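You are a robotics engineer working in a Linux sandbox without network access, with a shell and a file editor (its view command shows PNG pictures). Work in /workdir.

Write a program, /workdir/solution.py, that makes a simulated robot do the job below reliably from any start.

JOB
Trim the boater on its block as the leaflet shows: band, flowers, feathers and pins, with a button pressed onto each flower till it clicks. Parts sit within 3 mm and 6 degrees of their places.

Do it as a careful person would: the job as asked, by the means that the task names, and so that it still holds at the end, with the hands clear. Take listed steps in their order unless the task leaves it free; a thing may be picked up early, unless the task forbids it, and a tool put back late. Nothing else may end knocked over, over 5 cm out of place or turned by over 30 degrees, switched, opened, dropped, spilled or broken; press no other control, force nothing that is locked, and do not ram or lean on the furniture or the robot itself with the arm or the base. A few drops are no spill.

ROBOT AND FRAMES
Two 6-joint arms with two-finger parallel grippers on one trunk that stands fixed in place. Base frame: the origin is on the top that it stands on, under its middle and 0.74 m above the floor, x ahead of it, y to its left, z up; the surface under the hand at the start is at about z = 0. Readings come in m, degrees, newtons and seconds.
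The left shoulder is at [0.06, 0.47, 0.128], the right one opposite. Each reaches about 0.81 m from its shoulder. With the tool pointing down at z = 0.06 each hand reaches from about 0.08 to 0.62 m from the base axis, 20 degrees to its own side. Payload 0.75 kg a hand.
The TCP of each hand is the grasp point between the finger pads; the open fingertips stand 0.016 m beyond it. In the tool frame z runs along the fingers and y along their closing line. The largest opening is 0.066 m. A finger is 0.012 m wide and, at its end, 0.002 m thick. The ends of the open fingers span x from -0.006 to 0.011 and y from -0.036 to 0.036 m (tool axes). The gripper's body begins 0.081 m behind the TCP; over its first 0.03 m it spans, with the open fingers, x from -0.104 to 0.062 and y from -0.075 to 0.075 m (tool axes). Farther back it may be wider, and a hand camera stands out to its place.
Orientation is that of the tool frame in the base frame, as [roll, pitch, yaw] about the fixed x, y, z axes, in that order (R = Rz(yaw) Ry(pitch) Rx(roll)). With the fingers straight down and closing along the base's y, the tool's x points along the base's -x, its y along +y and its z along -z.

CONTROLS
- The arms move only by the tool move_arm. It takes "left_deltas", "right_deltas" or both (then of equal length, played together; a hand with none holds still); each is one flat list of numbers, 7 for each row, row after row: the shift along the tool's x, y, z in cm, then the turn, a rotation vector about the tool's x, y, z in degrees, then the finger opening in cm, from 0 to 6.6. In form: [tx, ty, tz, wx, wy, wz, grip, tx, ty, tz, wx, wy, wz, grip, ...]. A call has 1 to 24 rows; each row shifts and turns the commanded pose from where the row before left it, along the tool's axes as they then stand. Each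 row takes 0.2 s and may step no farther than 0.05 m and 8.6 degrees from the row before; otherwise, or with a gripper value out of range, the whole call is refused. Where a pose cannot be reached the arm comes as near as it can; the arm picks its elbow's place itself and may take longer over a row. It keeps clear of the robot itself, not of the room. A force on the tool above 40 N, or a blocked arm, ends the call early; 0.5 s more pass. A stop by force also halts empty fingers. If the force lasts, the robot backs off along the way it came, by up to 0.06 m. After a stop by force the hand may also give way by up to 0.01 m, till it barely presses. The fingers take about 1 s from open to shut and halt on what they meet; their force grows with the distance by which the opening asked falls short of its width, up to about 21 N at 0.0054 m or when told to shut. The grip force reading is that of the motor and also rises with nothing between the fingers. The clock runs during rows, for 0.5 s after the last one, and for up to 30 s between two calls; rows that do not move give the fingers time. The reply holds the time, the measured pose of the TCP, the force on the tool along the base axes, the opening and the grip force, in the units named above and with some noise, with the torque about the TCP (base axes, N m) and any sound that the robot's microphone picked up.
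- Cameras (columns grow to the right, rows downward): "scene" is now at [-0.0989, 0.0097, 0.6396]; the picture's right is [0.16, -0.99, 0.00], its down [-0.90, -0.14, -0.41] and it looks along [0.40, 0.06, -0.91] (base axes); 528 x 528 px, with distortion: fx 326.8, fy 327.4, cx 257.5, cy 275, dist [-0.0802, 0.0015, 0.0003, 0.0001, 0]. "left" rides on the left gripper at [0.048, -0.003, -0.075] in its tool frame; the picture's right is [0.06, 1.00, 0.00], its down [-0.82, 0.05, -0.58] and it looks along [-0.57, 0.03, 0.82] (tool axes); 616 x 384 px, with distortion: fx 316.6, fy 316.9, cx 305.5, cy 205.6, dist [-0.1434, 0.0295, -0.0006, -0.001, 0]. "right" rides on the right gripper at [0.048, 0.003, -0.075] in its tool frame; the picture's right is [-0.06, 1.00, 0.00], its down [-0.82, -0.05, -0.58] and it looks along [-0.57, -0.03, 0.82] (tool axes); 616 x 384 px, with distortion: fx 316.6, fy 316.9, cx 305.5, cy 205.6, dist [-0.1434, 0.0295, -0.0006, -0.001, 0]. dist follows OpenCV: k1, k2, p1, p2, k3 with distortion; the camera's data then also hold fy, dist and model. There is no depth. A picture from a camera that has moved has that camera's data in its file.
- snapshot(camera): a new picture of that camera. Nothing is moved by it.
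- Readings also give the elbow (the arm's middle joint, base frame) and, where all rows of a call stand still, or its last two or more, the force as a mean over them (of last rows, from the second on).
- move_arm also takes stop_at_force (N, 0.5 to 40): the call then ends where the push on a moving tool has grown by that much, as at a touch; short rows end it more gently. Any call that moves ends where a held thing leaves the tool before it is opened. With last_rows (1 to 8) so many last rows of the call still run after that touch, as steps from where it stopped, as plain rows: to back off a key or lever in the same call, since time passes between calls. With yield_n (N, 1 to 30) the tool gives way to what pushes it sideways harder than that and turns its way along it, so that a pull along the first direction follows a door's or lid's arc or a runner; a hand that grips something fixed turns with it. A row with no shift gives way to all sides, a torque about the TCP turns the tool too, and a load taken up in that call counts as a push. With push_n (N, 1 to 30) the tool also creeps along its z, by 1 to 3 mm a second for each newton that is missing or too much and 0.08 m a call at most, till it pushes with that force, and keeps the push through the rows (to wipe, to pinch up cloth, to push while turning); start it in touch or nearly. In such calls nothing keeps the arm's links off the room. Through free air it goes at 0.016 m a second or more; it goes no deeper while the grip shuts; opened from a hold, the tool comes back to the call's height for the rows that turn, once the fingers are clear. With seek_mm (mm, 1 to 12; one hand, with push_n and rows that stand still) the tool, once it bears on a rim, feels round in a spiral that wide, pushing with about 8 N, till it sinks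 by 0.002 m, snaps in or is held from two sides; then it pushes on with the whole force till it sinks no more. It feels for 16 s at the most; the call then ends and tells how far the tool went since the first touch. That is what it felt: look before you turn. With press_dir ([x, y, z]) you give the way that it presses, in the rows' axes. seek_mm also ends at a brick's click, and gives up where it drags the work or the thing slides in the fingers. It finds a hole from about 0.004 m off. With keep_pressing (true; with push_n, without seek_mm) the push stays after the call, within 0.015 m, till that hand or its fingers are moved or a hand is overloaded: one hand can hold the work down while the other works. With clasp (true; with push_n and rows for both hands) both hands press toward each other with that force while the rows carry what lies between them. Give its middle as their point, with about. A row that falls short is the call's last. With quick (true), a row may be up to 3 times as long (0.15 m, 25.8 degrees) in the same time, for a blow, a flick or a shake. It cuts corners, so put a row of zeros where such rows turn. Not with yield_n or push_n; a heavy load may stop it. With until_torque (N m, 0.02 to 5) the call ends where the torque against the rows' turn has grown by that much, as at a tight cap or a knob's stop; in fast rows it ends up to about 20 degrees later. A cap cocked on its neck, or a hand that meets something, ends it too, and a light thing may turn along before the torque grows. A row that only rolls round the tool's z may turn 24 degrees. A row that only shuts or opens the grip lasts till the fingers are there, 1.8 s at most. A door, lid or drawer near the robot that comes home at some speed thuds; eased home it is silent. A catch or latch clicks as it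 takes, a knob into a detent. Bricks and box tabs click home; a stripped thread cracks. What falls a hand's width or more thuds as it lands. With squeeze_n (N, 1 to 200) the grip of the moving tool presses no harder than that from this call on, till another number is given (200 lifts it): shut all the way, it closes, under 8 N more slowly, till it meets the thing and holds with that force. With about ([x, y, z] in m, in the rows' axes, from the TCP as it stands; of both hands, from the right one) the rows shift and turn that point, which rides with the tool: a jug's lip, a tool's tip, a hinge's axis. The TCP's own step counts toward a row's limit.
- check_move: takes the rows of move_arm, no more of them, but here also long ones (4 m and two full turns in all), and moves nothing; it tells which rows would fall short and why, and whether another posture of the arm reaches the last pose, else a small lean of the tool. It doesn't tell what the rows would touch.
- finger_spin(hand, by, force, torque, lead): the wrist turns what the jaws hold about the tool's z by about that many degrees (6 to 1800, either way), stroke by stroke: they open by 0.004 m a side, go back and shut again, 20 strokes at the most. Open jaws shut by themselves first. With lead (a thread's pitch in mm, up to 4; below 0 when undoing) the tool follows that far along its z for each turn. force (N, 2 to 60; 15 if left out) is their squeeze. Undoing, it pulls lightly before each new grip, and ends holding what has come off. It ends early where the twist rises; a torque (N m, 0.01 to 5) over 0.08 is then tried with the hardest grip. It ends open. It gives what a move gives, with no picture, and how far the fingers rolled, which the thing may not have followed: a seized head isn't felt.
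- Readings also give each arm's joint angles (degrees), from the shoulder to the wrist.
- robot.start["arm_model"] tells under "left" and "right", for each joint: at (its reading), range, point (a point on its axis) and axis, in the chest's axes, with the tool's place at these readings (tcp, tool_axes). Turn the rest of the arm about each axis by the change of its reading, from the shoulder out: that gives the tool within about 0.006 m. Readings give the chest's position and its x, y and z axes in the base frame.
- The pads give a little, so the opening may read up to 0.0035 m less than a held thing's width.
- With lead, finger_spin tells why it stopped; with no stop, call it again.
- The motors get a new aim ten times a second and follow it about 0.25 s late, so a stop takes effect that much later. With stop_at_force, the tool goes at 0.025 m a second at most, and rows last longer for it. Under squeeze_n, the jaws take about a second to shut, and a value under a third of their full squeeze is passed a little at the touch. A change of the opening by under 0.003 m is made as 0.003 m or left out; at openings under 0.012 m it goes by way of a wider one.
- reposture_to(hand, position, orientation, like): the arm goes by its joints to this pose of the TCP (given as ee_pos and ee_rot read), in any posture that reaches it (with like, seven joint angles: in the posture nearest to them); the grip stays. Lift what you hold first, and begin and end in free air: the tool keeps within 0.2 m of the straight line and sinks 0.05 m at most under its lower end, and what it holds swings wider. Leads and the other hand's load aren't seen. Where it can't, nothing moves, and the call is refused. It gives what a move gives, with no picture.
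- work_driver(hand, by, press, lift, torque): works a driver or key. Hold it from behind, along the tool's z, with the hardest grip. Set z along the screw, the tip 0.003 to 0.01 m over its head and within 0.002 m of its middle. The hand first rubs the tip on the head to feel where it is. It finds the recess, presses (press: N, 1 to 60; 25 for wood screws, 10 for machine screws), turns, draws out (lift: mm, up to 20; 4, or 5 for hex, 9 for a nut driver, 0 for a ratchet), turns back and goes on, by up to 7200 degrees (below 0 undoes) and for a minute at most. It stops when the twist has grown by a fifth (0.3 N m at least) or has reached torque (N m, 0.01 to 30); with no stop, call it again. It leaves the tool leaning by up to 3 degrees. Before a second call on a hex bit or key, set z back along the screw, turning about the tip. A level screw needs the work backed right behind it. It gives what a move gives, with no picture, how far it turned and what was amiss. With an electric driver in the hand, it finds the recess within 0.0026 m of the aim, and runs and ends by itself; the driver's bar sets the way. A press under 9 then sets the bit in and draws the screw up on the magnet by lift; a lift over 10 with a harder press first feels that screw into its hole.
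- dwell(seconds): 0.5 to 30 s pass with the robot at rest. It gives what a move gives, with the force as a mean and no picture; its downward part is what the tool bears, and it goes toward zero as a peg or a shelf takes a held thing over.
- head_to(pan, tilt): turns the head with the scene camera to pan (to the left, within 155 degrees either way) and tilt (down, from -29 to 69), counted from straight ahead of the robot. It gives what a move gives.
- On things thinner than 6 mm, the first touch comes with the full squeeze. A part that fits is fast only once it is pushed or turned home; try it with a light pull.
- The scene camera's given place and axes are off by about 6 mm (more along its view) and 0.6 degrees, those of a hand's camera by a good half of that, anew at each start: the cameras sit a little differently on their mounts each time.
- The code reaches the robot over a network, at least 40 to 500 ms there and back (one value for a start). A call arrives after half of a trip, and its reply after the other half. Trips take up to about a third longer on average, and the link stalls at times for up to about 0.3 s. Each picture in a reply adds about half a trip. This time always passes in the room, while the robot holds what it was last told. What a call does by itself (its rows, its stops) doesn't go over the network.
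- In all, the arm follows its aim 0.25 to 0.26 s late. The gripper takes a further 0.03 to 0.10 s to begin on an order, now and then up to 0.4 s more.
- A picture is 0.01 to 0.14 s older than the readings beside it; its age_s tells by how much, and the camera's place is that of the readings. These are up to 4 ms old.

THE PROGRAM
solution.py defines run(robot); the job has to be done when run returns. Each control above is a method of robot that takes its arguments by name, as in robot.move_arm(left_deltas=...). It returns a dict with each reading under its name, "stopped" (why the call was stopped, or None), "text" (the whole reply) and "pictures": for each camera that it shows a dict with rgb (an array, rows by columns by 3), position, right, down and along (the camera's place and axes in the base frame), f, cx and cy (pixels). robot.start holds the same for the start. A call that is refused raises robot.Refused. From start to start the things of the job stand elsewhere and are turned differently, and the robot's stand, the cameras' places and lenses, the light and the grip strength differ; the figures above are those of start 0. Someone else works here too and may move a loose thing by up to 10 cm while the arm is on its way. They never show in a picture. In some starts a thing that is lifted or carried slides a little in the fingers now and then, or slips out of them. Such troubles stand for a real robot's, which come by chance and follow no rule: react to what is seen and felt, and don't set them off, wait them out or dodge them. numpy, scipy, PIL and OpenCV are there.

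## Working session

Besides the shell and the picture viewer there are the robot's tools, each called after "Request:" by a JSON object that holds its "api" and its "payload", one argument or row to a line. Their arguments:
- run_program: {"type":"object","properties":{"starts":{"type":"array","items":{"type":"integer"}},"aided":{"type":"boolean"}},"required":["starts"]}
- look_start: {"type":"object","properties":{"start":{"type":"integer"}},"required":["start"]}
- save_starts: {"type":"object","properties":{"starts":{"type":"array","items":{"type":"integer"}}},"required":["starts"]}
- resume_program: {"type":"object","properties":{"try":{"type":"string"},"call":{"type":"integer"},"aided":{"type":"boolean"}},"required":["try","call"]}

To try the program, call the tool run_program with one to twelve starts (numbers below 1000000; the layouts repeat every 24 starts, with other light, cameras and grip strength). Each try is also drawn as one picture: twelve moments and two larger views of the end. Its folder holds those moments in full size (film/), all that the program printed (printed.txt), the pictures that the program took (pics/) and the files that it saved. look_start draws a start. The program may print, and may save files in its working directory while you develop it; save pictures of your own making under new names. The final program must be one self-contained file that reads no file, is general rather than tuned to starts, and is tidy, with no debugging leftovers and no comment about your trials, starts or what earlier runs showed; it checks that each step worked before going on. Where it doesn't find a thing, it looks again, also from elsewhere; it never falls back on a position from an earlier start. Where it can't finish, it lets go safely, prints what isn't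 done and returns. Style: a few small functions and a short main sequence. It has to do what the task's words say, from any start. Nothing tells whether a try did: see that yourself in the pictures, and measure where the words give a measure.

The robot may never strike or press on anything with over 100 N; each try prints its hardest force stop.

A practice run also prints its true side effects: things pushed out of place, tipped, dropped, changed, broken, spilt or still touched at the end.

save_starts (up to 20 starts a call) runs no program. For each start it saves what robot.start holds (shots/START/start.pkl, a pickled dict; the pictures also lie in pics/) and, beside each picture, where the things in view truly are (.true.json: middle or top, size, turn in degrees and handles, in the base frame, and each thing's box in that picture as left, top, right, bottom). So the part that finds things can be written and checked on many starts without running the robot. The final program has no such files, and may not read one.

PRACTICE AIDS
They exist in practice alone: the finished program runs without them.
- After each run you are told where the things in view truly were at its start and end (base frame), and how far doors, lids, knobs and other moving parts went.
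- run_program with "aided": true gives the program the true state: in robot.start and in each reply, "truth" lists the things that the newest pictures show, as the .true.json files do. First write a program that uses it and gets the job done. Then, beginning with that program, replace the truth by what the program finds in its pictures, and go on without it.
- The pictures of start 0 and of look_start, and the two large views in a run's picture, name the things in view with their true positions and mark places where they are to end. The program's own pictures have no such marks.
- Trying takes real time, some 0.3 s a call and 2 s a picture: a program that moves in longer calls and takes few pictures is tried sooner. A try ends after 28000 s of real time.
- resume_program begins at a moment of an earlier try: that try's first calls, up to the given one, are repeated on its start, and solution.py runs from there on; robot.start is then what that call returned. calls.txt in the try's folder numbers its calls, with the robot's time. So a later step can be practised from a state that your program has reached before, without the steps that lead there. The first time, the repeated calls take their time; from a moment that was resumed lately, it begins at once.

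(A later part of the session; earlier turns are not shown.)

```bash
cd /workdir && cat src/c_shapes.py src/d_arm.py
```

```text
# ---------------------------------------------------------------- shapes

def oval(a, b, z, x=0.0, y=0.0):
    t = np.linspace(0, 2 * np.pi, int(10 * np.sqrt(max(a, b))) + 4, endpoint=False)
    return np.c_[x + a * np.cos(t), y + b * np.sin(t), np.full(len(t), z)]


def drum(a, b, bottom, top):
    return np.vstack([oval(a, b, bottom), oval(a, b, top)])


def lathe(*profile, x=0.0, y=0.0):
    """A round piece from pairs of radius and height."""
    return np.vstack([oval(r, r, z, x, y) for r, z in profile])


def block(x, y, z, pitch=1e3):
    """A grid of points that fills the box with these ranges."""
    axes = [np.linspace(a, b, int(abs(b - a) / pitch) + 2) for a, b in (x, y, z)]
    return np.unique(np.stack(np.meshgrid(*axes), -1).reshape(-1, 3), axis=0)


def petals(at, radius, turned, *heights):
    angles = np.radians(np.arange(0, 360, 60) + turned)
    return [oval(0.85 * at, 0.85 * at, heights[0])] + [
        lathe(*((radius, z) for z in heights), x=at * np.cos(a), y=at * np.sin(a)) for a in angles]


def vane(*stations):
    """A stretch of a feather, from pairs of half width and height; it curves toward y."""
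    return np.array([(x, 1.5 + (z - 25) / 47 + ((z - 25) / 42) ** 2 + y, z)
                     for w, z in stations for x in (w, -w) for y in (1.05, -1.05)])


def squashed(shape, direction, ratio):
    S = np.eye(3) + (ratio - 1) * np.outer(direction, direction)
    return [layer._replace(pieces=[piece @ S for piece in layer.pieces]) for layer in shape]


class Solid:
    """A convex obstacle, the hull of some points."""

    def __init__(self, points):
        faces = np.unique(ConvexHull(points).equations[:, :3].round(1), axis=0)
        normals = np.vstack([faces, np.delete(block((-1, 1), (-1, 1), (-1, 1), 2), 13, 0)])
        self.points, self.normals = points, normals / norm(normals, axis=1, keepdims=True)
        self.offsets = (points @ self.normals.T).max(0)
        self.middle = (points.min(0) + points.max(0)) / 2
        self.radius = norm(points - self.middle, axis=1).max()

    def distance(self, points):
        return (points @ self.normals.T - self.offsets).max(-1)


def solids(*clouds):
    return [Solid(cloud) for cloud in clouds]


BRIGHT, DARK = (1 / 3,) * 3, (-1 / 3,) * 3
GILT, NAVY = ((0, 0, -1), (0.7, 0, -0.7)), np.array([DARK, (-0.3, -0.5, 0.8)])

# The hat's frame lies on the table, x away from the robot. Each flower's colour names its peg.
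BRIM_TOP, PEG_TOP, CROWN_TOP = 25.0, 44.3, 88.0
PEGS = {'red': (-60.6, 88.3), 'yellow': (-95.7, 34.2), 'pink': (-95.7, -34.2), 'blue': (-60.6, -88.3)}
CROWN = np.vstack([oval(70, 80, BRIM_TOP), oval(68, 78, 82), oval(65, 75, CROWN_TOP)])
HAT_SOLIDS = solids(drum(127, 137, 21, BRIM_TOP - 1), drum(115, 125, 0, 21), CROWN,
                    *(lathe((3, BRIM_TOP), (3, PEG_TOP), x=x, y=y) for x, y in PEGS.values()))

# The band's x points at its bow. Pins and feathers have their origin where they rest on a rim.
BAND_TOP = 26.0
BOW_TUBES, PLAIN_TUBES = ([(x, y, BAND_TOP) for y in (19, -19)] for x in (95, -95))
BOW, LUGS = block((82, 108), (-33, 33), (0, BAND_TOP)), block((-101, -82), (-25, 25), (0, BAND_TOP))
BAND = [Layer(DARK, [oval(3.85, 3.85, z, x, y) for x, y, z in BOW_TUBES + PLAIN_TUBES]),
        Layer(ANY, [oval(5.6, 5.6, z, x, y) for x, y, z in BOW_TUBES + PLAIN_TUBES]),
        Layer(ANY, [lathe((5.6, 0.2), (5.6, z - 1), x=x, y=y) for x, y, z in PLAIN_TUBES]),
        Layer(HIDES, [BOW]),
        Layer(-NAVY, [oval(81.5, 71.45, BAND_TOP + 0.1), oval(81.5, 71.45, 0.7)], hole=True),
        Layer(NAVY, [drum(84.45, 74.2, 0.7, BAND_TOP + 0.1)])]
FLOWER_TOP, BUTTON_TOP = 11.0, 14.0
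FLOWER = [Layer(DARK, [oval(3.1, 3.1, FLOWER_TOP)]), Layer(ANY, petals(10.2, 5.6, 0, FLOWER_TOP)),
          Layer(ANY, petals(13.7, 8, 30, 8.1)), Layer(ANY, petals(14.8, 8.6, 0, 4, 0))]
BUTTON = [Layer(GILT, [lathe((8.3, 0), (8.7, 4), (8.85, 8), (8, 11), (5, 13.4), (1, BUTTON_TOP))])]
SHAFT_LENGTH = 21.0
SHAFT = lathe((1, -SHAFT_LENGTH), (2, -18), (2, 0))
PEARL = lathe(*((7.4 * np.cos(t), 33.2 + 8.4 * np.sin(t)) for t in np.linspace(-1.4, 1.4, 11)))
PIN = [Layer(ANY, [PEARL]), Layer(GILT, [lathe((2.9, 0), (2.9, 28)), lathe((4.9, 0), (4.9, 2.6))]),
       Layer(ANY, [SHAFT])]
FERRULE = lathe((5.1, 0), (5.1, 19.8), (2.5, 24.2))
VANE = [vane((0.4, 25), (4.7, 31), (8.2, 37), (11.5, 49), (12.3, 62)),
        vane((12.3, 62), (10.4, 78), (5.8, 93), (1, 103))]
PLUMES = {colour: [Layer(DARK, [FERRULE]), Layer((tint, DARK), VANE), Layer(ANY, [SHAFT])]
          for colour, tint in (('green', (-0.5, 1, -0.5)), ('purple', (0.5, -1, 0.5)))}

# The holder's x points from its feathers to its pins.
HOLDER_TOP = 28.0
HOLES = {'green feather': -75, 'purple feather': -25, 'first pin': 25, 'second pin': 75}
HOLDER_BLOCK = block((-100, 100), (-25, 25), (0, HOLDER_TOP))
HOLDER = [Layer(((1.5, -1, -0.5), np.divide(BRIGHT, 2)), [HOLDER_BLOCK])]

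# A leaflet stands on an easel, whose frame lies at the board's foot; the board leans toward x.
EASEL_WIDTH, EASEL_DEPTH = 420.0, 193.0
BOARD = apply(turn('y', 30), block((-2, 2), (-210, 210), (0, 306)))
FOOT = block((0, EASEL_DEPTH), (-210, 210), (0, 3))
RIBS = [np.array([[x, y + dy, z] for x, z in ((0, 0), (185, 0), (110, 190)) for dy in (-4, 4)]) for y in (-127, 127)]
EASEL = [Layer(ANY, [BOARD, FOOT])]
EASEL_SOLIDS = solids(BOARD, FOOT, *RIBS)


def hat_shape(bare_pegs):
    pegs = [lathe((2.4, BRIM_TOP), (2.4, PEG_TOP - 2.4), (1.7, PEG_TOP - 0.7), (0.3, PEG_TOP), x=x, y=y)
            for x, y in bare_pegs]
    return [Layer(HIDES, [CROWN]), Layer(GILT, pegs), Layer((1, 0, 0), [oval(125.1, 135, BRIM_TOP)])]


# The gripper in the tool's frame. A finger's y counts outward from its pad.
PADS = shift(3, 0, 10)
FINGER_TIP = np.array([[13.9, 16.7, -16], [8.14, 0.13, 16.4], [-1.85, -0.12, 15.3], [-13.4, 3.1, -16]])
FINGER_ROOT = np.array([FINGER_TIP[0], FINGER_TIP[3], [14, 0, -16], [18, 24, -30], [25, 26, -60],
                        [25, 0, -60], [-24, 3, -45]])
FINGER_SLICES = [block((np.interp(z, (-80, -16, 16), (-25, -13.5, -2.5)), np.interp(z, (-80, -16, 16), (25, 14, 8.5))),
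                       (0, np.interp(z, (-80, -30, -16, 16), (26, 24, 17, 2))), (z, z), 14)
                 for z in (16, 8, 0, -8, -16, -28, -42, -58, -74)]
FINGER = np.vstack(FINGER_SLICES)
HOUSING = [block((-32, 32), (-75, 75), (-111, -81), 26), block((-104, -32), (-38, 38), (-140, -96), 26),
           block((35, 64), (-22, 22), (-110, -66), 23), block((-35, 35), (-35, 35), (-230, -140), 46)]
FINGER_SOLIDS, HAND_SOLIDS = solids(np.vstack(FINGER_SLICES[:5]), np.vstack(FINGER_SLICES[4:])), solids(*HOUSING)
FOREARM_SOLIDS = solids(block((-40, 340), (-40, 40), (-40, 40)))
UPPER_ARM_SOLIDS = solids(block((-100, 0), (-40, 40), (-300, 40)))
STAND_SOLIDS = solids(drum(48, 48, 0, 30), block((-28, 28), (-28, 28), (0, 700)), block((-130, 0), (-30, 30), (500, 700)), *(
    piece + [60, y, 0] for y in (470, -470) for piece in (drum(103, 103, 0, 125), drum(55, 55, 0, 190))))


def finger_frames(width):
    return [np.diag([1.0, sign, 1, 1]) @ shift(0, width / 2) for sign in (1, -1)]


def both_fingers(points, width):
    return [apply(T, points) for T in finger_frames(width)]


def finger_shape(width):
    return [Layer(HIDES, both_fingers(FINGER_ROOT, width)), Layer(DARK, both_fingers(FINGER_TIP, width))]


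# ---------------------------------------------------------------- things and arms

class Trouble(Exception):
    """A step did not work out; it may be tried again."""


FAR = 60.0


def gaps_to(bodies, points):
    """Distance, up to FAR, from points to the nearest of these pairs of pose and solids."""
    flat = points.reshape(-1, 3)
    gaps, squares = np.full(len(flat), FAR), (flat * flat).sum(1)
    for T, pieces in bodies:
        for solid in pieces:
            middle = apply(T, [solid.middle])[0]
            near = np.flatnonzero(squares - flat @ (2 * middle) < (solid.radius + FAR) ** 2 - middle @ middle)
            if len(near):
                gaps[near] = np.minimum(gaps[near], solid.distance(apply(inv(T), flat[near])))
    return gaps.reshape(points.shape[:-1])


def hand_bodies(T, width):
    return [(T, HAND_SOLIDS)] + [(T @ F, FINGER_SOLIDS) for F in finger_frames(width)]


def hand_points(width):
    return np.vstack(HOUSING + both_fingers(FINGER, width))


class Thing:
    """Something with a believed pose: on the table, or riding on a carrier (an arm or a thing)."""

    def __init__(self, cell, name, shape, pieces):
        self.cell, self.belief, self.name, self.shape, self.solids = cell, cell.belief, name, shape, pieces
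        self.cloud = np.vstack([s.points[::1 + len(s.points) // 40] for s in pieces])
        self.carrier = self.pivot = self.offset = None
        cell.things[name] = self

    def put(self, T, sigma, carrier=None, pivot=None):
        """Believe it at T in the carrier's frame, give or take sigma about a pivot."""
        self.carrier, self.pivot = carrier, T if pivot is None else pivot
        self.offset = inv(self.pivot) @ T
        self.belief.fade(self.name, sigma)

    def forget(self):
        self.carrier = self.pivot = None

    def located(self):
        return self.pivot is not None and (not isinstance(self.carrier, Thing) or self.carrier.located())

    def local(self):
        return self.pivot @ from_step(self.belief[self.name]) @ self.offset

    def pose(self):
        return self.carrier.pose() @ self.local() if self.carrier else self.local()

    def look(self):
        """Its shape as it shows now."""
        return self.shape


FRICTION = np.array([0.08, 0.65, 0.38, 0.1, 0.1, 0.1])      # how far each joint trails its command
STIFFNESS = np.array([43, 280, 230, 10, 37, 10]) * 17.45    # N mm per degree
PLAY = (0.5,) * 3 + (0.1,) * 3                              # what the model of an arm's errors leaves over


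class Arm:
    """Moves the true tool pose: it undoes the believed errors of the readings and joint friction."""

    def __init__(self, cell, side):
        self.cell, self.belief, self.side = cell, cell.belief, side
        self.belief.fade(side, (2,) * 6 + (6,) * 3 + (3.5,) * 3 + (0.4,) * 3)
        self.belief.fade(side + ' play', PLAY)
        self.q = None
        self.read()
        self.command, self.opening = links(side, self.q)[1], 66.0
        self.drag, self.sag = np.zeros(6), np.zeros(6)

    def read(self):
        reply = self.cell.reply
        T = shift(*np.multiply(reply[self.side + '_ee_pos'], 1000))
        T[:3, :3] = Rotation.from_euler('xyz', reply[self.side + '_ee_rot'], degrees=True).as_matrix()
        q = joints(self.side, T)
        if self.q is not None:
            self.belief.fade(self.side + ' play', PLAY, np.exp(-norm(q - self.q) / 40))
        self.q, self.width = q, 1000 * reply[self.side + '_gripper_width']

    def pose(self, q=None):
        error = self.belief[self.side]
        tool = links(self.side, (self.q if q is None else q) + error[:6])[1]
        return shift(*error[6:9]) @ tool @ from_step(self.belief[self.side + ' play'])

    def aim(self, T):
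        """The joint readings at which the tool truly has the pose T."""
        error = self.belief[self.side]
        return joints(self.side, shift(*-error[6:9]) @ T @ from_step(-self.belief[self.side + ' play'])) - error[:6]

    def mount(self):
        s = SIDE[self.side]
        return (shift(48, -3 * s, -74.7) @ turn('z', 90 - 3.45 * s) @ turn('x', -35.1)
                @ from_step(self.belief[self.side][9:]))

    def other(self):
        return next(arm for arm in self.cell.arms if arm is not self)

    def load(self):
        return next((t for t in self.cell.things.values() if t.carrier is self), None)

    def bodies(self):
        elbow = links(self.side, self.q)[0]
        return hand_bodies(self.pose(), self.width) + [(elbow, FOREARM_SOLIDS),
                                                       (elbow @ turn('y', 90 - self.q[2]), UPPER_ARM_SOLIDS)]

    def snapshot(self):
        picture = self.cell.robot.snapshot(camera=self.side)['pictures'][self.side]
        fingers = both_fingers(FINGER_TIP, self.width) + both_fingers(FINGER_ROOT, self.width)
        return View(self, picture, lambda: self.pose() @ self.mount(), [apply(inv(self.mount()), p) for p in fingers])

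    def send(self, poses, **options):
        """Command these poses, in rows that the robot accepts; return why it stopped, if it did."""
        rows = []
        for T in poses:
            whole = to_step(inv(self.command) @ T)
            for left in range(int(max(norm(whole[:3]) / 48, norm(whole[3:]) / 8.3)) + 1, 0, -1):
                step = to_step(inv(self.command) @ T) / left
                self.command = self.command @ from_step(step)
                rows.append([*step[:3] / 10, *step[3:], self.opening / 10])
        for first in range(0, len(rows), 24):
            deltas = [float(v) for row in rows[first:first + 24] for v in row]
            self.cell.note(self.cell.robot.move_arm(**{self.side + '_deltas': deltas}, **options))
            if self.cell.reply['stopped']:
                self.command, self.drag, self.sag = links(self.side, self.q)[1], np.zeros(6), np.zeros(6)
                return self.cell.reply['stopped']

    def follow(self, path, push=None, rest=2):
        """Take the joints along a path. In free air, learn from where they come to rest; in touch,
        bear down with `push` newtons."""
        poses, before = [], self.q
        tips = place(self.pose(self.q + np.vstack([np.zeros(6), np.eye(6)])) @ PADS)
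        strain = (push or 0) * np.degrees(tips[0, 2] - tips[1:, 2]) / STIFFNESS
        for q in path:
            self.drag = np.clip(self.drag + (q - before) / 0.2, -1, 1)
            poses.append(links(self.side, q + self.sag + self.drag * FRICTION + strain)[1])
            before = q
        stop = self.send(poses + poses[-1:] * rest)
        if stop:
            raise Trouble(f'the {self.side} arm was stopped: {stop}')
        if push is None and not any('out of reach' in key for key in self.cell.reply):
            self.sag = np.clip(self.sag + before - self.q, -3, 3)

    def line(self, T, pace=10, **options):
        """Move straight to T, by `pace` millimetres a row."""
        start = self.pose()
        step = to_step(inv(start) @ T)
        count = int(max(norm(step[:3]) / pace, norm(step[3:]) / 4)) + 1
        self.follow([self.aim(start @ from_step(step * (k + 1) / count)) for k in range(count)], **options)

    def descend(self, T, tip=place(PADS), within=0.6, slack=0.8, stride=8, along=(0, 0, -1)):
        """Come to T along a downward direction, with the point `tip` of the tool on course, and
        return the height that is left if something resists."""
        goal, along, owed, sag = apply(T, [tip])[0], np.divide(along, -along[2]), 0.0, self.sag
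        for _ in range(45):
            at = apply(self.pose(), [tip])[0]
            height = at[2] - goal[2]
            aside = norm((goal - max(height, 0) * along - at)[:2])
            if height < slack and (aside < within or height < -4):
                break
            drop = 0 if height < slack else min(max(height / 2, 3.5), height, stride)
            course = goal - max(height - drop, 0) * along
            if aside > 4 or drop > 6:
                self.line(shift(*course - goal) @ T, 8)
            else:
                self.steer(at, course, drop * along, to_step(T @ inv(self.pose()))[5])
            owed = max(0, owed + drop + apply(self.pose(), [tip])[0, 2] - at[2])
            within += 0.1 * (not drop)
            if owed > 6 + drop or (owed > 3 and self.cell.reply[self.side + '_wrist_force'][2] > 15):
                self.sag = sag
                self.line(self.pose(), push=0)
                break
            sag = self.sag if owed < 1 else sag
        return apply(self.pose(), [tip])[0, 2] - goal[2]

    def steer(self, at, course, sink, yaw):
        """Sink a little, and swing the point that is `at` onto its course. The heavy joints stick
        and slip, so they only ever sink, and the swing is left to the wrist."""
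        now = self.pose()
        wrist = apply(now, [(0, 0, -HAND)])[0]
        error = course - at - sink - np.cross([0, 0, np.radians(yaw)], at - wrist)
        swing = np.degrees([-error[1], error[0]]) / min((at - wrist)[2], -100)
        self.drag[1:3] *= 1 if sink.any() else 0.7
        self.line(shift(*wrist + sink) @ from_step(0.85 * np.r_[0, 0, 0, swing, yaw]) @ shift(*-wrist) @ now, 3)

    def grip(self, opening, **options):
        self.opening = float(np.clip(opening, 0, 66))
        self.send([self.command] * 5, **options)

    def points(self, path, width, load=()):
        """For each set of joint angles, points of the hand with its load, and of the forearm's axis."""
        return (apply(self.pose(path), np.vstack([hand_points(width), *load])),
                apply(links(self.side, path)[0], [[x, 0, 0] for x in range(0, 301, 50)]))

    def travel(self, T, gap=20):
        """Go to T through free air, by the joints."""
        held = self.load()
        bodies, load = self.cell.bodies(self, held), [apply(held.local(), held.cloud)] if held else []

        def clearance(path):
            hand, forearm = self.points(path, max(self.width, self.opening), load)
            return np.hstack([gaps_to(bodies, hand), hand[..., 2] - 10, gaps_to(bodies, forearm) - 35]).min(1)

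        start, goal = self.q, self.aim(T)
        ends, best, corners = clearance(np.array([start, goal])) - 2, -np.inf, None
        if joint_margin(goal) < -3 or ends[1] < -6:
            raise Trouble(f'the {self.side} arm cannot get there')
        for vias in self.detours(start, goal):
            way = [start, *vias, goal]
            path = np.vstack([self.leg(a, b) for a, b in zip(way, way[1:])])
            along = np.cumsum(norm(np.diff(place(self.pose(np.vstack([start, path]))), axis=0), axis=1))
            slack = np.clip(np.minimum(along, along[-1] - along) / 70 - 0.5, 0, 1)
            least = np.minimum(np.interp(along, (0, along[-1]), ends) if along[-1] < 70 else
                               np.where(along < along[-1] / 2, *ends), gap)
            spare = (clearance(path) - least - slack * (gap - least)).min()
            if spare > best:
                best, corners = spare, way
            if best > -1:
                break
        if best < -gap / 2:
            raise Trouble(f'the {self.side} arm finds no free way')
        for a, b in zip(corners, corners[1:]):
            path = np.vstack([a, self.leg(a, b, 32, 7)])
            self.follow([*path[1:-1], *(b + share * (path[-2] - b) for share in (0.4, 0.12, 0))], rest=3)
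        if norm(place(T - self.pose())) > 20:
            raise Trouble(f'the {self.side} arm did not get there')

    def leg(self, a, b, pace=15, swing=5):
        """Joint angles from a to b, so close that the tool steps no farther than pace and swing."""
        poses = links(self.side, np.linspace(a, b, 9))[1]
        steps = np.array([to_step(T) for T in inv(poses[:-1]) @ poses[1:]])
        count = int(8 * max(norm(steps[:, :3], axis=1).max() / pace, norm(steps[:, 3:], axis=1).max() / swing)) + 1
        return np.linspace(a, b, count + 1)[1:]

    def detours(self, start, goal):
        """Ever wider ways between two postures: straight, over the top, then at random."""
        yield []
        rng = np.random.default_rng(0)
        for height in (110, 150, 190, 230):
            yield [self.raised(q, height) for q in (start, goal)]
        for spread in np.linspace(0.2, 1, 60):
            height, back = rng.uniform(100, 260), rng.uniform(0, 0.25) * spread
            middle = start + rng.uniform(0.2, 0.8) * (goal - start) + spread * rng.normal(0, (20, 15, 15, 10, 10, 30))
            yield [self.raised(q, height, back) for q in (start, middle, goal)]

    def raised(self, q, height, back=0.0):
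        """A posture with the tool at least that high, drawn in by a share `back` or as the reach demands."""
        T = self.pose(q)
        T[2, 3] = max(T[2, 3], height)
        inward = (place(shoulder(self.side)) - place(T)) * [1, 1, 0]
        options = [self.aim(shift(*share * inward) @ T) for share in back + np.arange(0, 0.4, 0.04)]
        best = next((o for o in options if o[2] > 25), options[-1])
        best[3:] += 360 * np.round((q - best)[3:] / 360)
        return np.clip(best, *JOINT_RANGE.T)

    def park(self):
        home = hand_pose((200, 490 * SIDE[self.side], 260), 0)
        if norm(place(home - self.pose())) > 30:
            self.travel(home)


class Cell:
    """The robot, its two arms and what is known of the things on the table."""

    def __init__(self, robot):
        self.robot, self.reply, self.belief, self.things = robot, robot.start, Belief(), {}
        self.belief.fade('scene', (5, 5, 8, 0.6, 0.6, 0.6))
        self.arms = [Arm(self, side) for side in SIDE]
        self.room, self.doubts, self.clicks = None, [], 0

    def __getitem__(self, name):
        return self.things[name]

    def note(self, reply):
        self.reply = reply
        self.clicks += any(sound in str(reply.get('heard')) for sound in ('snap', 'click'))
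        for arm in self.arms:
            arm.read()

    def bodies(self, *skip):
        """Poses and solids of the stand, the things and the arms."""
        return ([(np.eye(4), STAND_SOLIDS)]
                + [(t.pose(), t.solids) for t in self.things.values() if t.located() and t not in skip]
                + [body for arm in self.arms if arm not in skip for body in arm.bodies()])

    def snapshot(self, pan=0, tilt=60):
        """A picture from the head, with both arms out of the way."""
        for arm in self.arms:
            arm.park()
        if norm(np.subtract(self.reply['head pan, tilt'], (pan, tilt))) > 1:
            self.note(self.robot.head_to(pan=pan, tilt=tilt))
        return self.head_view(self.robot.snapshot(camera='scene')['pictures']['scene'])

    def head_view(self, picture):
        T = shift(*np.multiply(picture['position'], 1000))
        T[:3, :3] = np.transpose([picture['right'], picture['down'], picture['along']])
        return View(None, picture, lambda: T @ from_step(self.belief['scene']))

    def see(self, view, thing, least=0.5):
        """Refine the belief with what a view shows of a thing; return the share that was found."""
        bodies = self.bodies(thing, view.camera)

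        def hidden(points, eye):
            rays = (eye - points) / norm(eye - points, axis=1, keepdims=True)
            steps = np.r_[2:30:2, 30:160:6][:, None]
            return (gaps_to(bodies, points[:, None] + steps * rays[:, None]) < -0.7).any(1)

        return fit(self.belief, view, thing.look(), thing.pose, least, hidden)

    def match(self, view, thing, guesses, sigma, least=0.5, carrier=None):
        """Put a thing at the guessed pose from which it fits the view best; return the share found."""
        shares = []
        for T in guesses if len(guesses) > 1 else ():
            thing.put(T, sigma, carrier)
            shares.append(self.see(view, thing, 2))
        thing.put(guesses[np.argmax(shares or [0])], sigma, carrier)
        return self.see(view, thing, least)
```

```bash
cd /workdir && cat src/e_survey.py src/f_parts.py
```

```text
# ---------------------------------------------------------------- finding things

PITCH = 2.0
GROUND = np.stack(np.meshgrid(np.arange(-80, 680, PITCH), np.arange(-800, 800, PITCH), indexing='ij'), -1)
IN_REACH = (norm(abs(GROUND) - (60, 470), axis=-1) < 680) & (abs(GROUND[..., 1]) < 560)
# Hue (an angle in the plane of red and blue over green), its leeway and saturation, counted from the table's colour.
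HUES = {'red': (-2, 20, 0.35), 'yellow': (-74, 30, 0.13), 'pink': (35, 30, 0.1), 'blue': (114, 22, 0.3),
        'green': (-117, 22, 0.15), 'purple': (56, 22, 0.25), 'gilt': (-62, 22, 0.3), 'straw': (-70, 35, 0.1),
        'wood': (-37, 22, 0.18), 'navy': (100, 28, 0.28)}
PALE = ('yellow', 'pink', 'straw', 'wood')      # colours that sunlight may bleach


def stencils(inside, around, reach, yaws=(0,)):
    """For each yaw, two masks in the plan's grid, from conditions on x and y."""
    x, y = np.meshgrid(*[np.arange(-reach, reach + 1, PITCH)] * 2, indexing='ij')
    turned = {yaw: np.tensordot(turn('z', -yaw)[:2, :2], [x, y], 1) for yaw in yaws}
    return {yaw: [rule(*xy).astype(np.float32) for rule in (inside, around)] for yaw, xy in turned.items()}


def ring(a, b):
    return lambda x, y: (a <= np.hypot(x, y)) & (np.hypot(x, y) <= b)


def frame(inner, outer):
    return lambda x, y: ((abs(x) >= inner[0]) | (abs(y) >= inner[1])) & (abs(x) <= outer[0]) & (abs(y) <= outer[1])


def standing(across, yaw):
    """The spread of a thing that stands on the table."""
    return across, across, 0.2, 0.1, 0.1, yaw


class Survey:
    """Searches one picture for the things on the table, by their colours in a plan view."""

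    def __init__(self, cell, view):
        self.cell, self.view = cell, view
        logs = np.log(view.rgb + 12)
        self.tones = np.dstack([logs[..., 0] - logs[..., 1], logs[..., 2] - logs[..., 1], logs.mean(-1)])
        self.bleached = np.clip((view.rgb.min(-1) - 225) / 15, 0, 1)
        near = (abs(GROUND - (220, 0)) < (200, 420)).all(-1) & (self.plan(self.free() - self.bleached, 0) > 0.9)
        self.tones -= np.median(self.plan(self.tones, 0)[near], 0)

    def plan(self, image, height):
        pixels = self.view.project(np.pad(GROUND, ((0, 0), (0, 0), (0, 1)), constant_values=height))
        return cv2.remap(image.astype(np.float32), pixels.astype(np.float32), None, cv2.INTER_LINEAR)

    def free(self):
        """The pixels that show nothing which is already known."""
        mask, back = np.ones(self.view.rgb.shape[:2], np.float32), inv(self.view.pose())
        clouds = [apply(back @ T, s.points) for T, pieces in self.cell.bodies(self.view.camera) for s in pieces]
        for cloud in [c[c[:, 2] > 10] for c in clouds if norm(c, axis=1).min() > 140] + list(self.view.covers):
            if len(cloud):
                cv2.fillConvexPoly(mask, cv2.convexHull(self.view.pixels(cloud).round().astype(np.int32)), 0)
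        return mask

    def vacant(self):
        """The places in the plan where nothing that is already known stands."""
        mask = np.ones(GROUND.shape[:2], np.uint8)
        for T, pieces in self.cell.bodies(*self.cell.arms):
            for cloud in [apply(T, s.points) for s in pieces if apply(T, s.points)[:, 2].min() < 3]:
                cv2.fillConvexPoly(mask, cv2.convexHull(((cloud[:, :2] - GROUND[0, 0]) / PITCH)[:, ::-1].astype(np.int32)), 0)
        return mask > 0

    def like(self, colour):
        hue, leeway, saturation = HUES[colour]
        off = wrap(np.degrees(np.arctan2(self.tones[..., 1], self.tones[..., 0])) - hue)
        likeness = np.clip(2 * norm(self.tones[..., :2], axis=-1) / saturation - 1, 0, 1) * np.exp(-(off / leeway) ** 4)
        return np.maximum(likeness, 0.6 * self.bleached * (colour in PALE))

    def share(self, image, points):
        pixels = self.view.project(points).astype(np.float32)
        found, shown = (cv2.remap(layer.astype(np.float32), pixels[None], None, cv2.INTER_LINEAR).sum()
                        for layer in (image, np.ones_like(image)))
        return found / max(shown, 1)

    def spot(self, image, height, masks, least, within=IN_REACH):
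        """The pose on the table at which a stencil's inside stands out most from its surround, if it
        does so by `least`. Up to half of it may be hidden."""
        free = self.plan(self.free(), height)
        image, best = self.plan(image, height) * free, None
        doubts = sum(norm(GROUND - point[:2], axis=-1) < 25 for point in self.cell.doubts)
        within = within & self.vacant()
        for yaw, pair in masks.items():
            inside, around = (cv2.filter2D(image, -1, mask, borderType=cv2.BORDER_CONSTANT)
                              / np.maximum(cv2.filter2D(free, -1, mask), mask.sum() / 2) for mask in pair)
            score = (inside - around - 0.25 * doubts) * within
            if score.max() > least:
                least, best = score.max(), shift(*GROUND.reshape(-1, 2)[score.argmax()]) @ turn('z', yaw)
        return best

    def settle(self, thing, guesses, sigma, least):
        if self.cell.match(self.view, thing, guesses, sigma, least) < least:
            thing.forget()

    def hat(self, thing):
        T = self.spot(self.like('straw'), BRIM_TOP, stencils(ring(0, 122), ring(138, 160), 160), 0.3)
        if T is not None:
            self.settle(thing, [T], standing(10, 3), 0.5)

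    def easel(self, thing):
        """An easel close behind the hat: its white front edge first, then its outline along that line."""
        def support(T):
            edges = outline(self.view, EASEL, inv(self.view.pose()) @ T)
            if not len(edges.points) or any(abs(T[1, 3] - y) < EASEL_WIDTH - 10 for y in taken):
                return -np.inf
            at, low = self.view.pixels(edges.points)[None], apply(self.view.pose(), edges.points)[:, 2] < 10
            score = edge_scores(self.view, at, edges.normals * 2, np.where(low[:, None, None], BRIGHT, ANY))
            return ((score - 0.3) * cv2.remap(free, at.astype(np.float32), None, cv2.INTER_NEAREST)).sum()

        free = self.free()
        taken = [t.pose()[1, 3] for t in self.cell.things.values() if t.shape is EASEL and t.located()]
        behind = abs(GROUND[..., 0] - self.cell['hat'].pose()[0, 3] - 140) < 70
        behind &= (abs(GROUND[..., 1:] - taken) > EASEL_WIDTH - 40).all(-1)
        brighter = cv2.filter2D(self.tones[..., 2], -1, np.array([[1], [1], [0], [-1], [-1]]) / 2)
        line = stencils(frame((0, 0), (2, 210)), frame((8, 210), (8, 230)), 230, np.arange(-6, 7, 1.5))
        T = self.spot(np.clip(brighter / 0.2, 0, 1), 2, line, 0.4, behind)
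        if T is not None:
            ways = np.eye(4), shift(EASEL_DEPTH) @ turn('z', 180)
            T = max((T @ shift(0, y) @ way for y in range(-180, 181, 4) for way in ways), key=support)
            self.cell.match(self.view, thing, [T], standing(5, 1.5))

    def holder(self, thing):
        oblong = stencils(frame((0, 0), (100, 30)), frame((110, 44), (124, 58)), 138, range(0, 180, 10))
        within = IN_REACH
        if self.cell['purple feather'].carrier is thing:
            purple = cv2.blur(self.plan(self.like('purple'), HOLDER_TOP + 60), (5, 5)) > 0.5
            within = within & (cv2.dilate(purple.astype(np.uint8), np.ones((41, 41))) > 0)
        T = self.spot(self.like('wood'), HOLDER_TOP / 2, oblong, 0.45, within)
        if T is not None:
            def plumes(H):
                return sum(self.share(self.like(name.split()[0]), apply(H @ shift(x, 0, HOLDER_TOP), block(
                    (-12, 12), (3, 3), (45, 85), 4))) for name, x in HOLES.items() if 'feather' in name)
            self.settle(thing, [max(T, T @ turn('z', 180), key=plumes)], standing(5, 5), 0.4)

    def band(self, thing):
        dark = np.clip(-self.tones[..., 2] / 0.5 - 1, 0, 1)
        hoop = stencils(ring(72, 88), lambda x, y: ring(40, 60)(x, y) | ring(100, 110)(x, y), 110)
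        T = self.spot(np.maximum(self.like('navy'), 0.5 * dark), BAND_TOP / 2, hoop, 0.2)
        if T is not None:
            red = self.like('red')
            T = max((T @ turn('z', yaw) for yaw in range(0, 360, 5)),
                    key=lambda B: self.share(red, apply(B, block((88, 110), (-36, 36), (12, 24), 4))))
            self.settle(thing, [T @ turn('z', yaw) for yaw in (-8, 0, 8)], standing(5, 6), 0.4)

    def flower(self, thing):
        T = self.spot(self.like(thing.name.split()[0]), 7, stencils(ring(0, 19), ring(27, 35), 36), 0.45)
        if T is not None:
            self.cell.match(self.view, thing, [T @ turn('z', yaw) for yaw in (0, 20, 40)], standing(3, 15))

    def button(self, thing):
        T = self.spot(self.like('gilt'), 7, stencils(ring(0, 8), ring(14, 20), 20), 0.55)
        if T is not None:
            self.settle(thing, [T], standing(4, 0.1), 0.7 if self.view.camera else 0)

    def room(self):
        """For each place in the plan, the distance to the nearest unknown thing."""
        strange = self.plan((norm(self.tones[..., :2], axis=-1) > 0.12) * self.free(), 12) > 0.5
        strange = cv2.morphologyEx(strange.astype(np.uint8), cv2.MORPH_OPEN, np.ones((7, 7)))
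        return PITCH * cv2.distanceTransform(1 - strange, cv2.DIST_L2, 3)


def clutter_gaps(cell, points):
    """Distance from points to the unknown things on the table, which are taken to be low."""
    i, j = np.moveaxis(np.clip((points[..., :2] - GROUND[0, 0]) / PITCH, 0, np.subtract(cell.room.shape, 1)), -1, 0)
    return np.hypot(cell.room[i.astype(int), j.astype(int)], np.maximum(points[..., 2] - 25, 0))
# ---------------------------------------------------------------- parts and how to hold them

# A grip is the tool's pose in the part's frame, where the part is `width` thick. Only a grip that
# `sets` is sure enough for putting the part in its place.
Grip = namedtuple('Grip', 'tool cost opening width squeeze sets', defaults=[200, True])
# A part looks the same after each `period` of yaw (0 if it is round). Its `tip` meets its place when
# it is still `entry` above it. It is let go `drop` above it, as a part that is pressed on its seat
# jolts the hat, and may end `leeway` degrees off. `search` finds it on the table, and a pinch with
# one of `rights` lines it up in its place.
Kind = namedtuple('Kind', 'shape solids grips period tip entry drop leeway search rights', defaults=[None, ()])


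def pinch(point, yaw, tilt=0, roll=0):
    return hand_pose(point, yaw, tilt, roll) @ inv(PADS)


def low_pinches(*jaws):
    """Grips on a flat thing, with the fingertips just off the ground. Those that lean most reach
    under the brim."""
    leans = (0, 0, 0), (15, 0, 0), (30, 0, 0), (42, 0, 0), (42, 0, 3), (15, 180, 0), (30, 180, 0)
    return [Grip(pinch((-short, 0, 1.5 + 7.8 * np.cos(np.radians(tilt - 40))), 0, tilt, roll),
                 (tilt / 30) ** 2 + roll / 180 + short / 2, *jaws) for tilt, roll, short in leans]


def wall_pinches(angle):
    """Grips on the band's wall, at that angle from its bow."""
    x, y = np.cos(np.radians(angle)), np.sin(np.radians(angle))
    normal = np.degrees(np.arctan2(y / 72.8, x / 83))
    return [Grip(pinch((83 * x, 72.8 * y, 14), normal + way), 2, 26, 3, sets=False) for way in (90, -90)]


TUBE_GRIPS = [Grip(pinch((-95, 0, 14), 0, tilt, roll), abs(tilt) / 12 + roll / 90, 64, 48, sets=not roll)
              for tilt in (-15, 0, 15, 30) for roll in (0, 180)]
WALL_GRIPS = [grip for angle in (50, 90, 130, 230, 270, 310) for grip in wall_pinches(angle)]
PEARL_GRIPS = [Grip(pinch((0, 0, 33), 0, tilt), tilt / 30, 28, 14.5) for tilt in (0, 12, 25)]
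VANE_GRIPS = [Grip(shift(0, 2.7, 68) @ turn('x', -4) @ pinch((0, 0, 0), yaw, tilt), 0, 24, 6.3, 10, False)
              for yaw in (0, 180) for tilt in (15, 30, 45, 55)]
FERRULE_GRIPS = [Grip(pinch((0, 0, 12), yaw, tilt), 0, 22, 10, 4)
                 for yaw in (-120, -90, -60, 45, 90, 105, 120) for tilt in (50, 60)]
KINDS = {
    'band': Kind(BAND, solids(drum(85, 75, 0, BAND_TOP), BOW, LUGS), TUBE_GRIPS + WALL_GRIPS, period=360, tip=0,
                 entry=CROWN_TOP - BRIM_TOP, drop=2.5, leeway=1.3, search=Survey.band, rights=TUBE_GRIPS[::2]),
    'flower': Kind(FLOWER, solids(lathe((23, 0), (23, 5), (15, FLOWER_TOP))), low_pinches(54, 44.7, 3), period=60,
                   tip=0, entry=PEG_TOP - BRIM_TOP, drop=2, leeway=4, search=Survey.flower),
    'button': Kind(BUTTON, solids(*BUTTON[0].pieces), low_pinches(28, 18), period=0, tip=0,
                   entry=PEG_TOP - BRIM_TOP - FLOWER_TOP, drop=2, leeway=20, search=Survey.button),
    'pin': Kind(PIN, solids(PEARL, lathe((4, 0), (3, 28)), SHAFT), PEARL_GRIPS, period=0, tip=-SHAFT_LENGTH,
                entry=SHAFT_LENGTH, drop=11, leeway=6),
    'feather': Kind(None, solids(FERRULE, np.vstack(VANE), SHAFT), VANE_GRIPS + FERRULE_GRIPS, period=360,
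                    tip=-SHAFT_LENGTH, entry=SHAFT_LENGTH, drop=11, leeway=3.5, rights=VANE_GRIPS)}


class Part(Thing):
    """A thing that belongs at the pose `spot` on its `seat`."""

    def __init__(self, cell, name, seat, spot):
        self.kind = KINDS[name.split()[-1]]
        super().__init__(cell, name, self.kind.shape or PLUMES[name.split()[0]], self.kind.solids)
        self.seat, self.spot, self.grip, self.seen, self.troubles, self.settings = seat, spot, None, True, 0, 0
        self.turns = turn('z', np.arange(0, 360, self.kind.period or 30))

    def goal(self):
        return self.seat.pose() @ self.spot

    def holder(self):
        return self.carrier if isinstance(self.carrier, Arm) else None

    def look(self):
        """Felt and feathers are squashed by the fingers."""
        if self.holder() and self.grip.squeeze < 200:
            return squashed(self.shape, self.local()[1, :3], np.clip(self.carrier.width / self.grip.width, 0.6, 1))
        return self.shape

    def spread(self, sigma):
        """A picture tells nothing of how a button is turned."""
        return sigma * np.where(np.arange(6) < 3, 1, 0.05 if self.kind is KINDS['button'] else 1)

    def sits(self, way=2.8, angle=None):
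        """Whether it is in its place, with a margin for what the cameras cannot tell."""
        if self.carrier is not self.seat:
            return False
        off = inv(self.goal()) @ self.pose()
        yaw = wrap(heading(off), self.kind.period) if self.kind.period else 0
        turned = np.hypot(yaw, np.degrees(np.arccos(min(off[2, 2], 1))))
        return norm(place(off)) < way and turned < (angle or self.kind.leeway + 0.4 * (self.settings - 1))


def leaflet(cell):
    """The things of the job, and its parts in the order of the leaflet's steps. Those that later
    steps may disturb come up a second time, to be checked."""
    hat = Thing(cell, 'hat', hat_shape(PEGS.values()), HAT_SOLIDS)
    holder = Thing(cell, 'holder', HOLDER, solids(HOLDER_BLOCK))
    for number in range(3):
        Thing(cell, f'easel {number}', EASEL, EASEL_SOLIDS)
    band = Part(cell, 'band', hat, shift(0, 0, BRIM_TOP) @ turn('z', -90))
    flowers = [Part(cell, f'{colour} flower', hat, shift(*peg, BRIM_TOP) @ turn('z', 30)) for colour, peg in PEGS.items()]
    buttons = [Part(cell, f'{colour} flower\'s button', hat, shift(*peg, BRIM_TOP + FLOWER_TOP + 1))
               for colour, peg in PEGS.items()]
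    pins = [Part(cell, name, band, shift(*tube)) for name, tube in zip(('first pin', 'second pin'), PLAIN_TUBES)]
    feathers = [Part(cell, name, band, shift(*tube) @ turn('z', 90))
                for name, tube in zip(('green feather', 'purple feather'), BOW_TUBES[::-1])]
    for part in pins + feathers:
        part.put(shift(HOLES[part.name], 0, HOLDER_TOP), (1, 1, 0.3, 2, 2, 2), holder)
    return [band, *flowers, *buttons, band, *pins, *feathers, *pins, *feathers]
```

```bash
cd /workdir && cat src/g_plan.py
```

```text
# ---------------------------------------------------------------- choosing poses

STANDOFF, DETOUR, HOPELESS = 70, 5, 60
Choice = namedtuple('Choice', 'cost arm grip tool')


def strain(arm, poses, width, bodies):
    """What each of these tool poses costs an arm, for lack of reach or of room."""
    q = arm.aim(poses.reshape(-1, 4, 4))
    margin = joint_margin(q)
    cost, able = np.full(len(q), np.inf), margin > 2
    if able.any():
        hand, forearm = arm.points(q[able], width)
        scale = 1 + np.maximum(-hand_points(width)[:, 2], 0) / 50
        table = hand[..., 2] + 8
        gaps = np.hstack([np.minimum(gaps_to(bodies, hand), table) / scale, (gaps_to(bodies, forearm) - 35) / 4])
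        clutter = (clutter_gaps(arm.cell, hand) / scale).min(1)
        cost[able] = (np.maximum(25 - margin[able], 0) / 10) ** 2 + (np.maximum(5 - gaps.min(1), 0) / 1.8) ** 2
        cost[able] += np.maximum(6 - clutter, 0) + norm(q[able] - arm.q, axis=1) / 200
    return cost.reshape(poses.shape[:-2])


def access(arm, part, grip, tools, rise, *skip):
    """What it costs to hold a part at each of these tool poses, to come there and to leave. A part
    comes out of a seat by a `rise`, and off the table along the fingers."""
    bodies = arm.cell.bodies(*arm.cell.arms, part, *skip)
    back = [tools @ shift(0, 0, -way) for way in (0, 12, 30, STANDOFF)]
    up = [shift(0, 0, way) @ tools for way in (rise / 2, rise + 30) if rise]
    cost = strain(arm, np.array(back + up), grip.opening, bodies).max(0) + grip.cost
    if not rise:
        cloud = apply(np.array(back[1:3]) @ inv(grip.tool), part.cloud)
        cost += 2 * np.maximum(1 - gaps_to(bodies, cloud).min((0, 2)), 0)
    return cost


def ways_to_hold(part, T, rise, arms, grips, jitter=0):
    """For each arm and grip, the best way to hold a part that has the pose T."""
    choices = []
    for arm in arms:
        for grip in grips:
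            tools = part.turns @ grip.tool
            costs = access(arm, part, grip, T @ tools, rise) + jitter * np.random.rand(len(tools))
            choices.append(Choice(costs.min(), arm, grip, tools[costs.argmin()]))
    return choices


def cheapest(choices, what):
    best = min(choices, key=lambda choice: choice.cost, default=None)
    if best is None or best.cost > HOPELESS:
        raise Trouble(f'there is no way to {what}')
    return best


def ways_to_set(part):
    choices = ways_to_hold(part, part.goal(), part.kind.entry, part.cell.arms, part.kind.grips)
    return [choice if choice.grip.sets else choice._replace(cost=np.inf) for choice in choices]


def crowding(one, other):
    """What it costs to have both hands on a part, with these grips."""
    tools = np.array([other.tool @ shift(0, 0, -way) for way in (0, STANDOFF / 2, STANDOFF)])
    gap = gaps_to(hand_bodies(one.tool, one.opening), apply(tools, hand_points(other.opening))).min()
    return (max(25 - gap, 0) / 4) ** 2


def onward(part, settings):
    """For each arm and grip, the cost of getting the part to its place from there: at once, or
    after it was taken anew. A part that can stand is set down for that, the others are handed over."""
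    def anew(way, other):
        if part.kind.tip:
            return crowding(way.grip, other.grip) if other.arm is not way.arm else np.inf
        return 0

    able = [other for other in settings if other.cost < HOPELESS]
    return [min([way.cost] + [DETOUR + other.cost + anew(way, other) for other in able]) for way in settings]


def choose_grip(part, rest):
    rise = part.kind.entry if part.carrier else 0
    choices = ways_to_hold(part, part.pose(), rise, part.cell.arms, part.kind.grips, 2 * part.troubles)
    return cheapest([c._replace(cost=c.cost + more) for c, more in zip(choices, rest)], f'take the {part.name}')


def choose_relay(arm, part):
    """A free place on the table where this arm can leave a part for a better grip."""
    cell, yaws = part.cell, turn('z', np.arange(0, part.kind.period or 1, 60))
    spots = np.array([shift(*point) @ yaw for point in block((70, 400), (-210, 360), (0, 0), 30) for yaw in yaws])
    cloud = apply(spots, part.cloud)
    room = np.minimum(gaps_to(cell.bodies(*cell.arms, part), cloud), clutter_gaps(cell, cloud)).min(1)
    costs = norm(place(spots) - (130, 0, 0), axis=1) / 50 + (np.maximum(35 - room, 0) / 8) ** 2
    best, choices = cheapest(ways_to_set(part), f'set the {part.name}'), []
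    for k in np.argsort(costs)[:18]:
        leave, take = (ways_to_hold(part, spots[k], 0, [a], [g])[0] for a, g in ((arm, part.grip), best[1:3]))
        choices.append(leave._replace(cost=costs[k] + leave.cost + take.cost, tool=spots[k] @ leave.tool))
    return cheapest(choices, f'set the {part.name} down').tool @ inv(part.grip.tool)


def choose_meeting(giver, part):
    """Where to hold out a part, and the other hand's grip on it."""
    taker, bodies, choices = giver.other(), part.cell.bodies(*part.cell.arms, part), []
    places = np.array([shift(x, y, z) @ turn('z', yaw) for x in (150, 200, 250) for y in (-60, 0, 60)
                       for z in (130, 170) for yaw in range(0, 360, 15)])
    held = inv(part.local())
    giving = strain(giver, np.array([places @ held @ shift(0, 0, -way) for way in (0, STANDOFF)]), 24, bodies).max(0)
    for way in ways_to_set(part):
        if way.arm is taker and way.cost < HOPELESS:
            tools = np.array([way.grip.tool @ shift(0, 0, -back) for back in (0, STANDOFF)])
            costs = giving + strain(taker, places @ tools[:, None], way.grip.opening, bodies).max(0)
            cost = costs.min() + way.cost + crowding(part.grip, way.grip)
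            choices.append(Choice(cost, taker, way.grip, places[costs.argmin()]))
    return cheapest(choices, f'hand the {part.name} over')


def vantages(point, distance, yaws, tilts):
    """Tool poses whose camera sees a point past the fingertips."""
    ahead = np.array([48, 0, -75]) + distance * np.array([-0.34, 0, 0.94])
    return np.array([hand_pose(point, yaw, tilt) @ shift(*-ahead) for yaw in yaws for tilt in tilts])


def view_from(arms, point, distance, yaw=None, tilt=15):
    """Take a picture of a point with a hand camera, about from that side and with that lean."""
    cell, choices = arms[0].cell, []
    yaws, tilts = np.arange(-180, 180, 20), np.arange(0, 46, 15)
    poses = vantages(point, distance, yaws, tilts)
    wish = (abs(wrap(yaws - (yaws if yaw is None else yaw)))[:, None] / 20 + abs(tilts - tilt) / 15).ravel()
    for arm in arms:
        bodies = cell.bodies(*cell.arms)
        costs = wish + 5 * strain(arm, shift(0, 0, -20) @ poses, 66, bodies)
        choices.append(Choice(costs.min(), arm, None, poses[costs.argmin()]))
    _, arm, _, T = cheapest(choices, 'look there')
    arm.other().park()
    arm.opening = 66
    arm.travel(T, 30)
    return arm.snapshot()
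```

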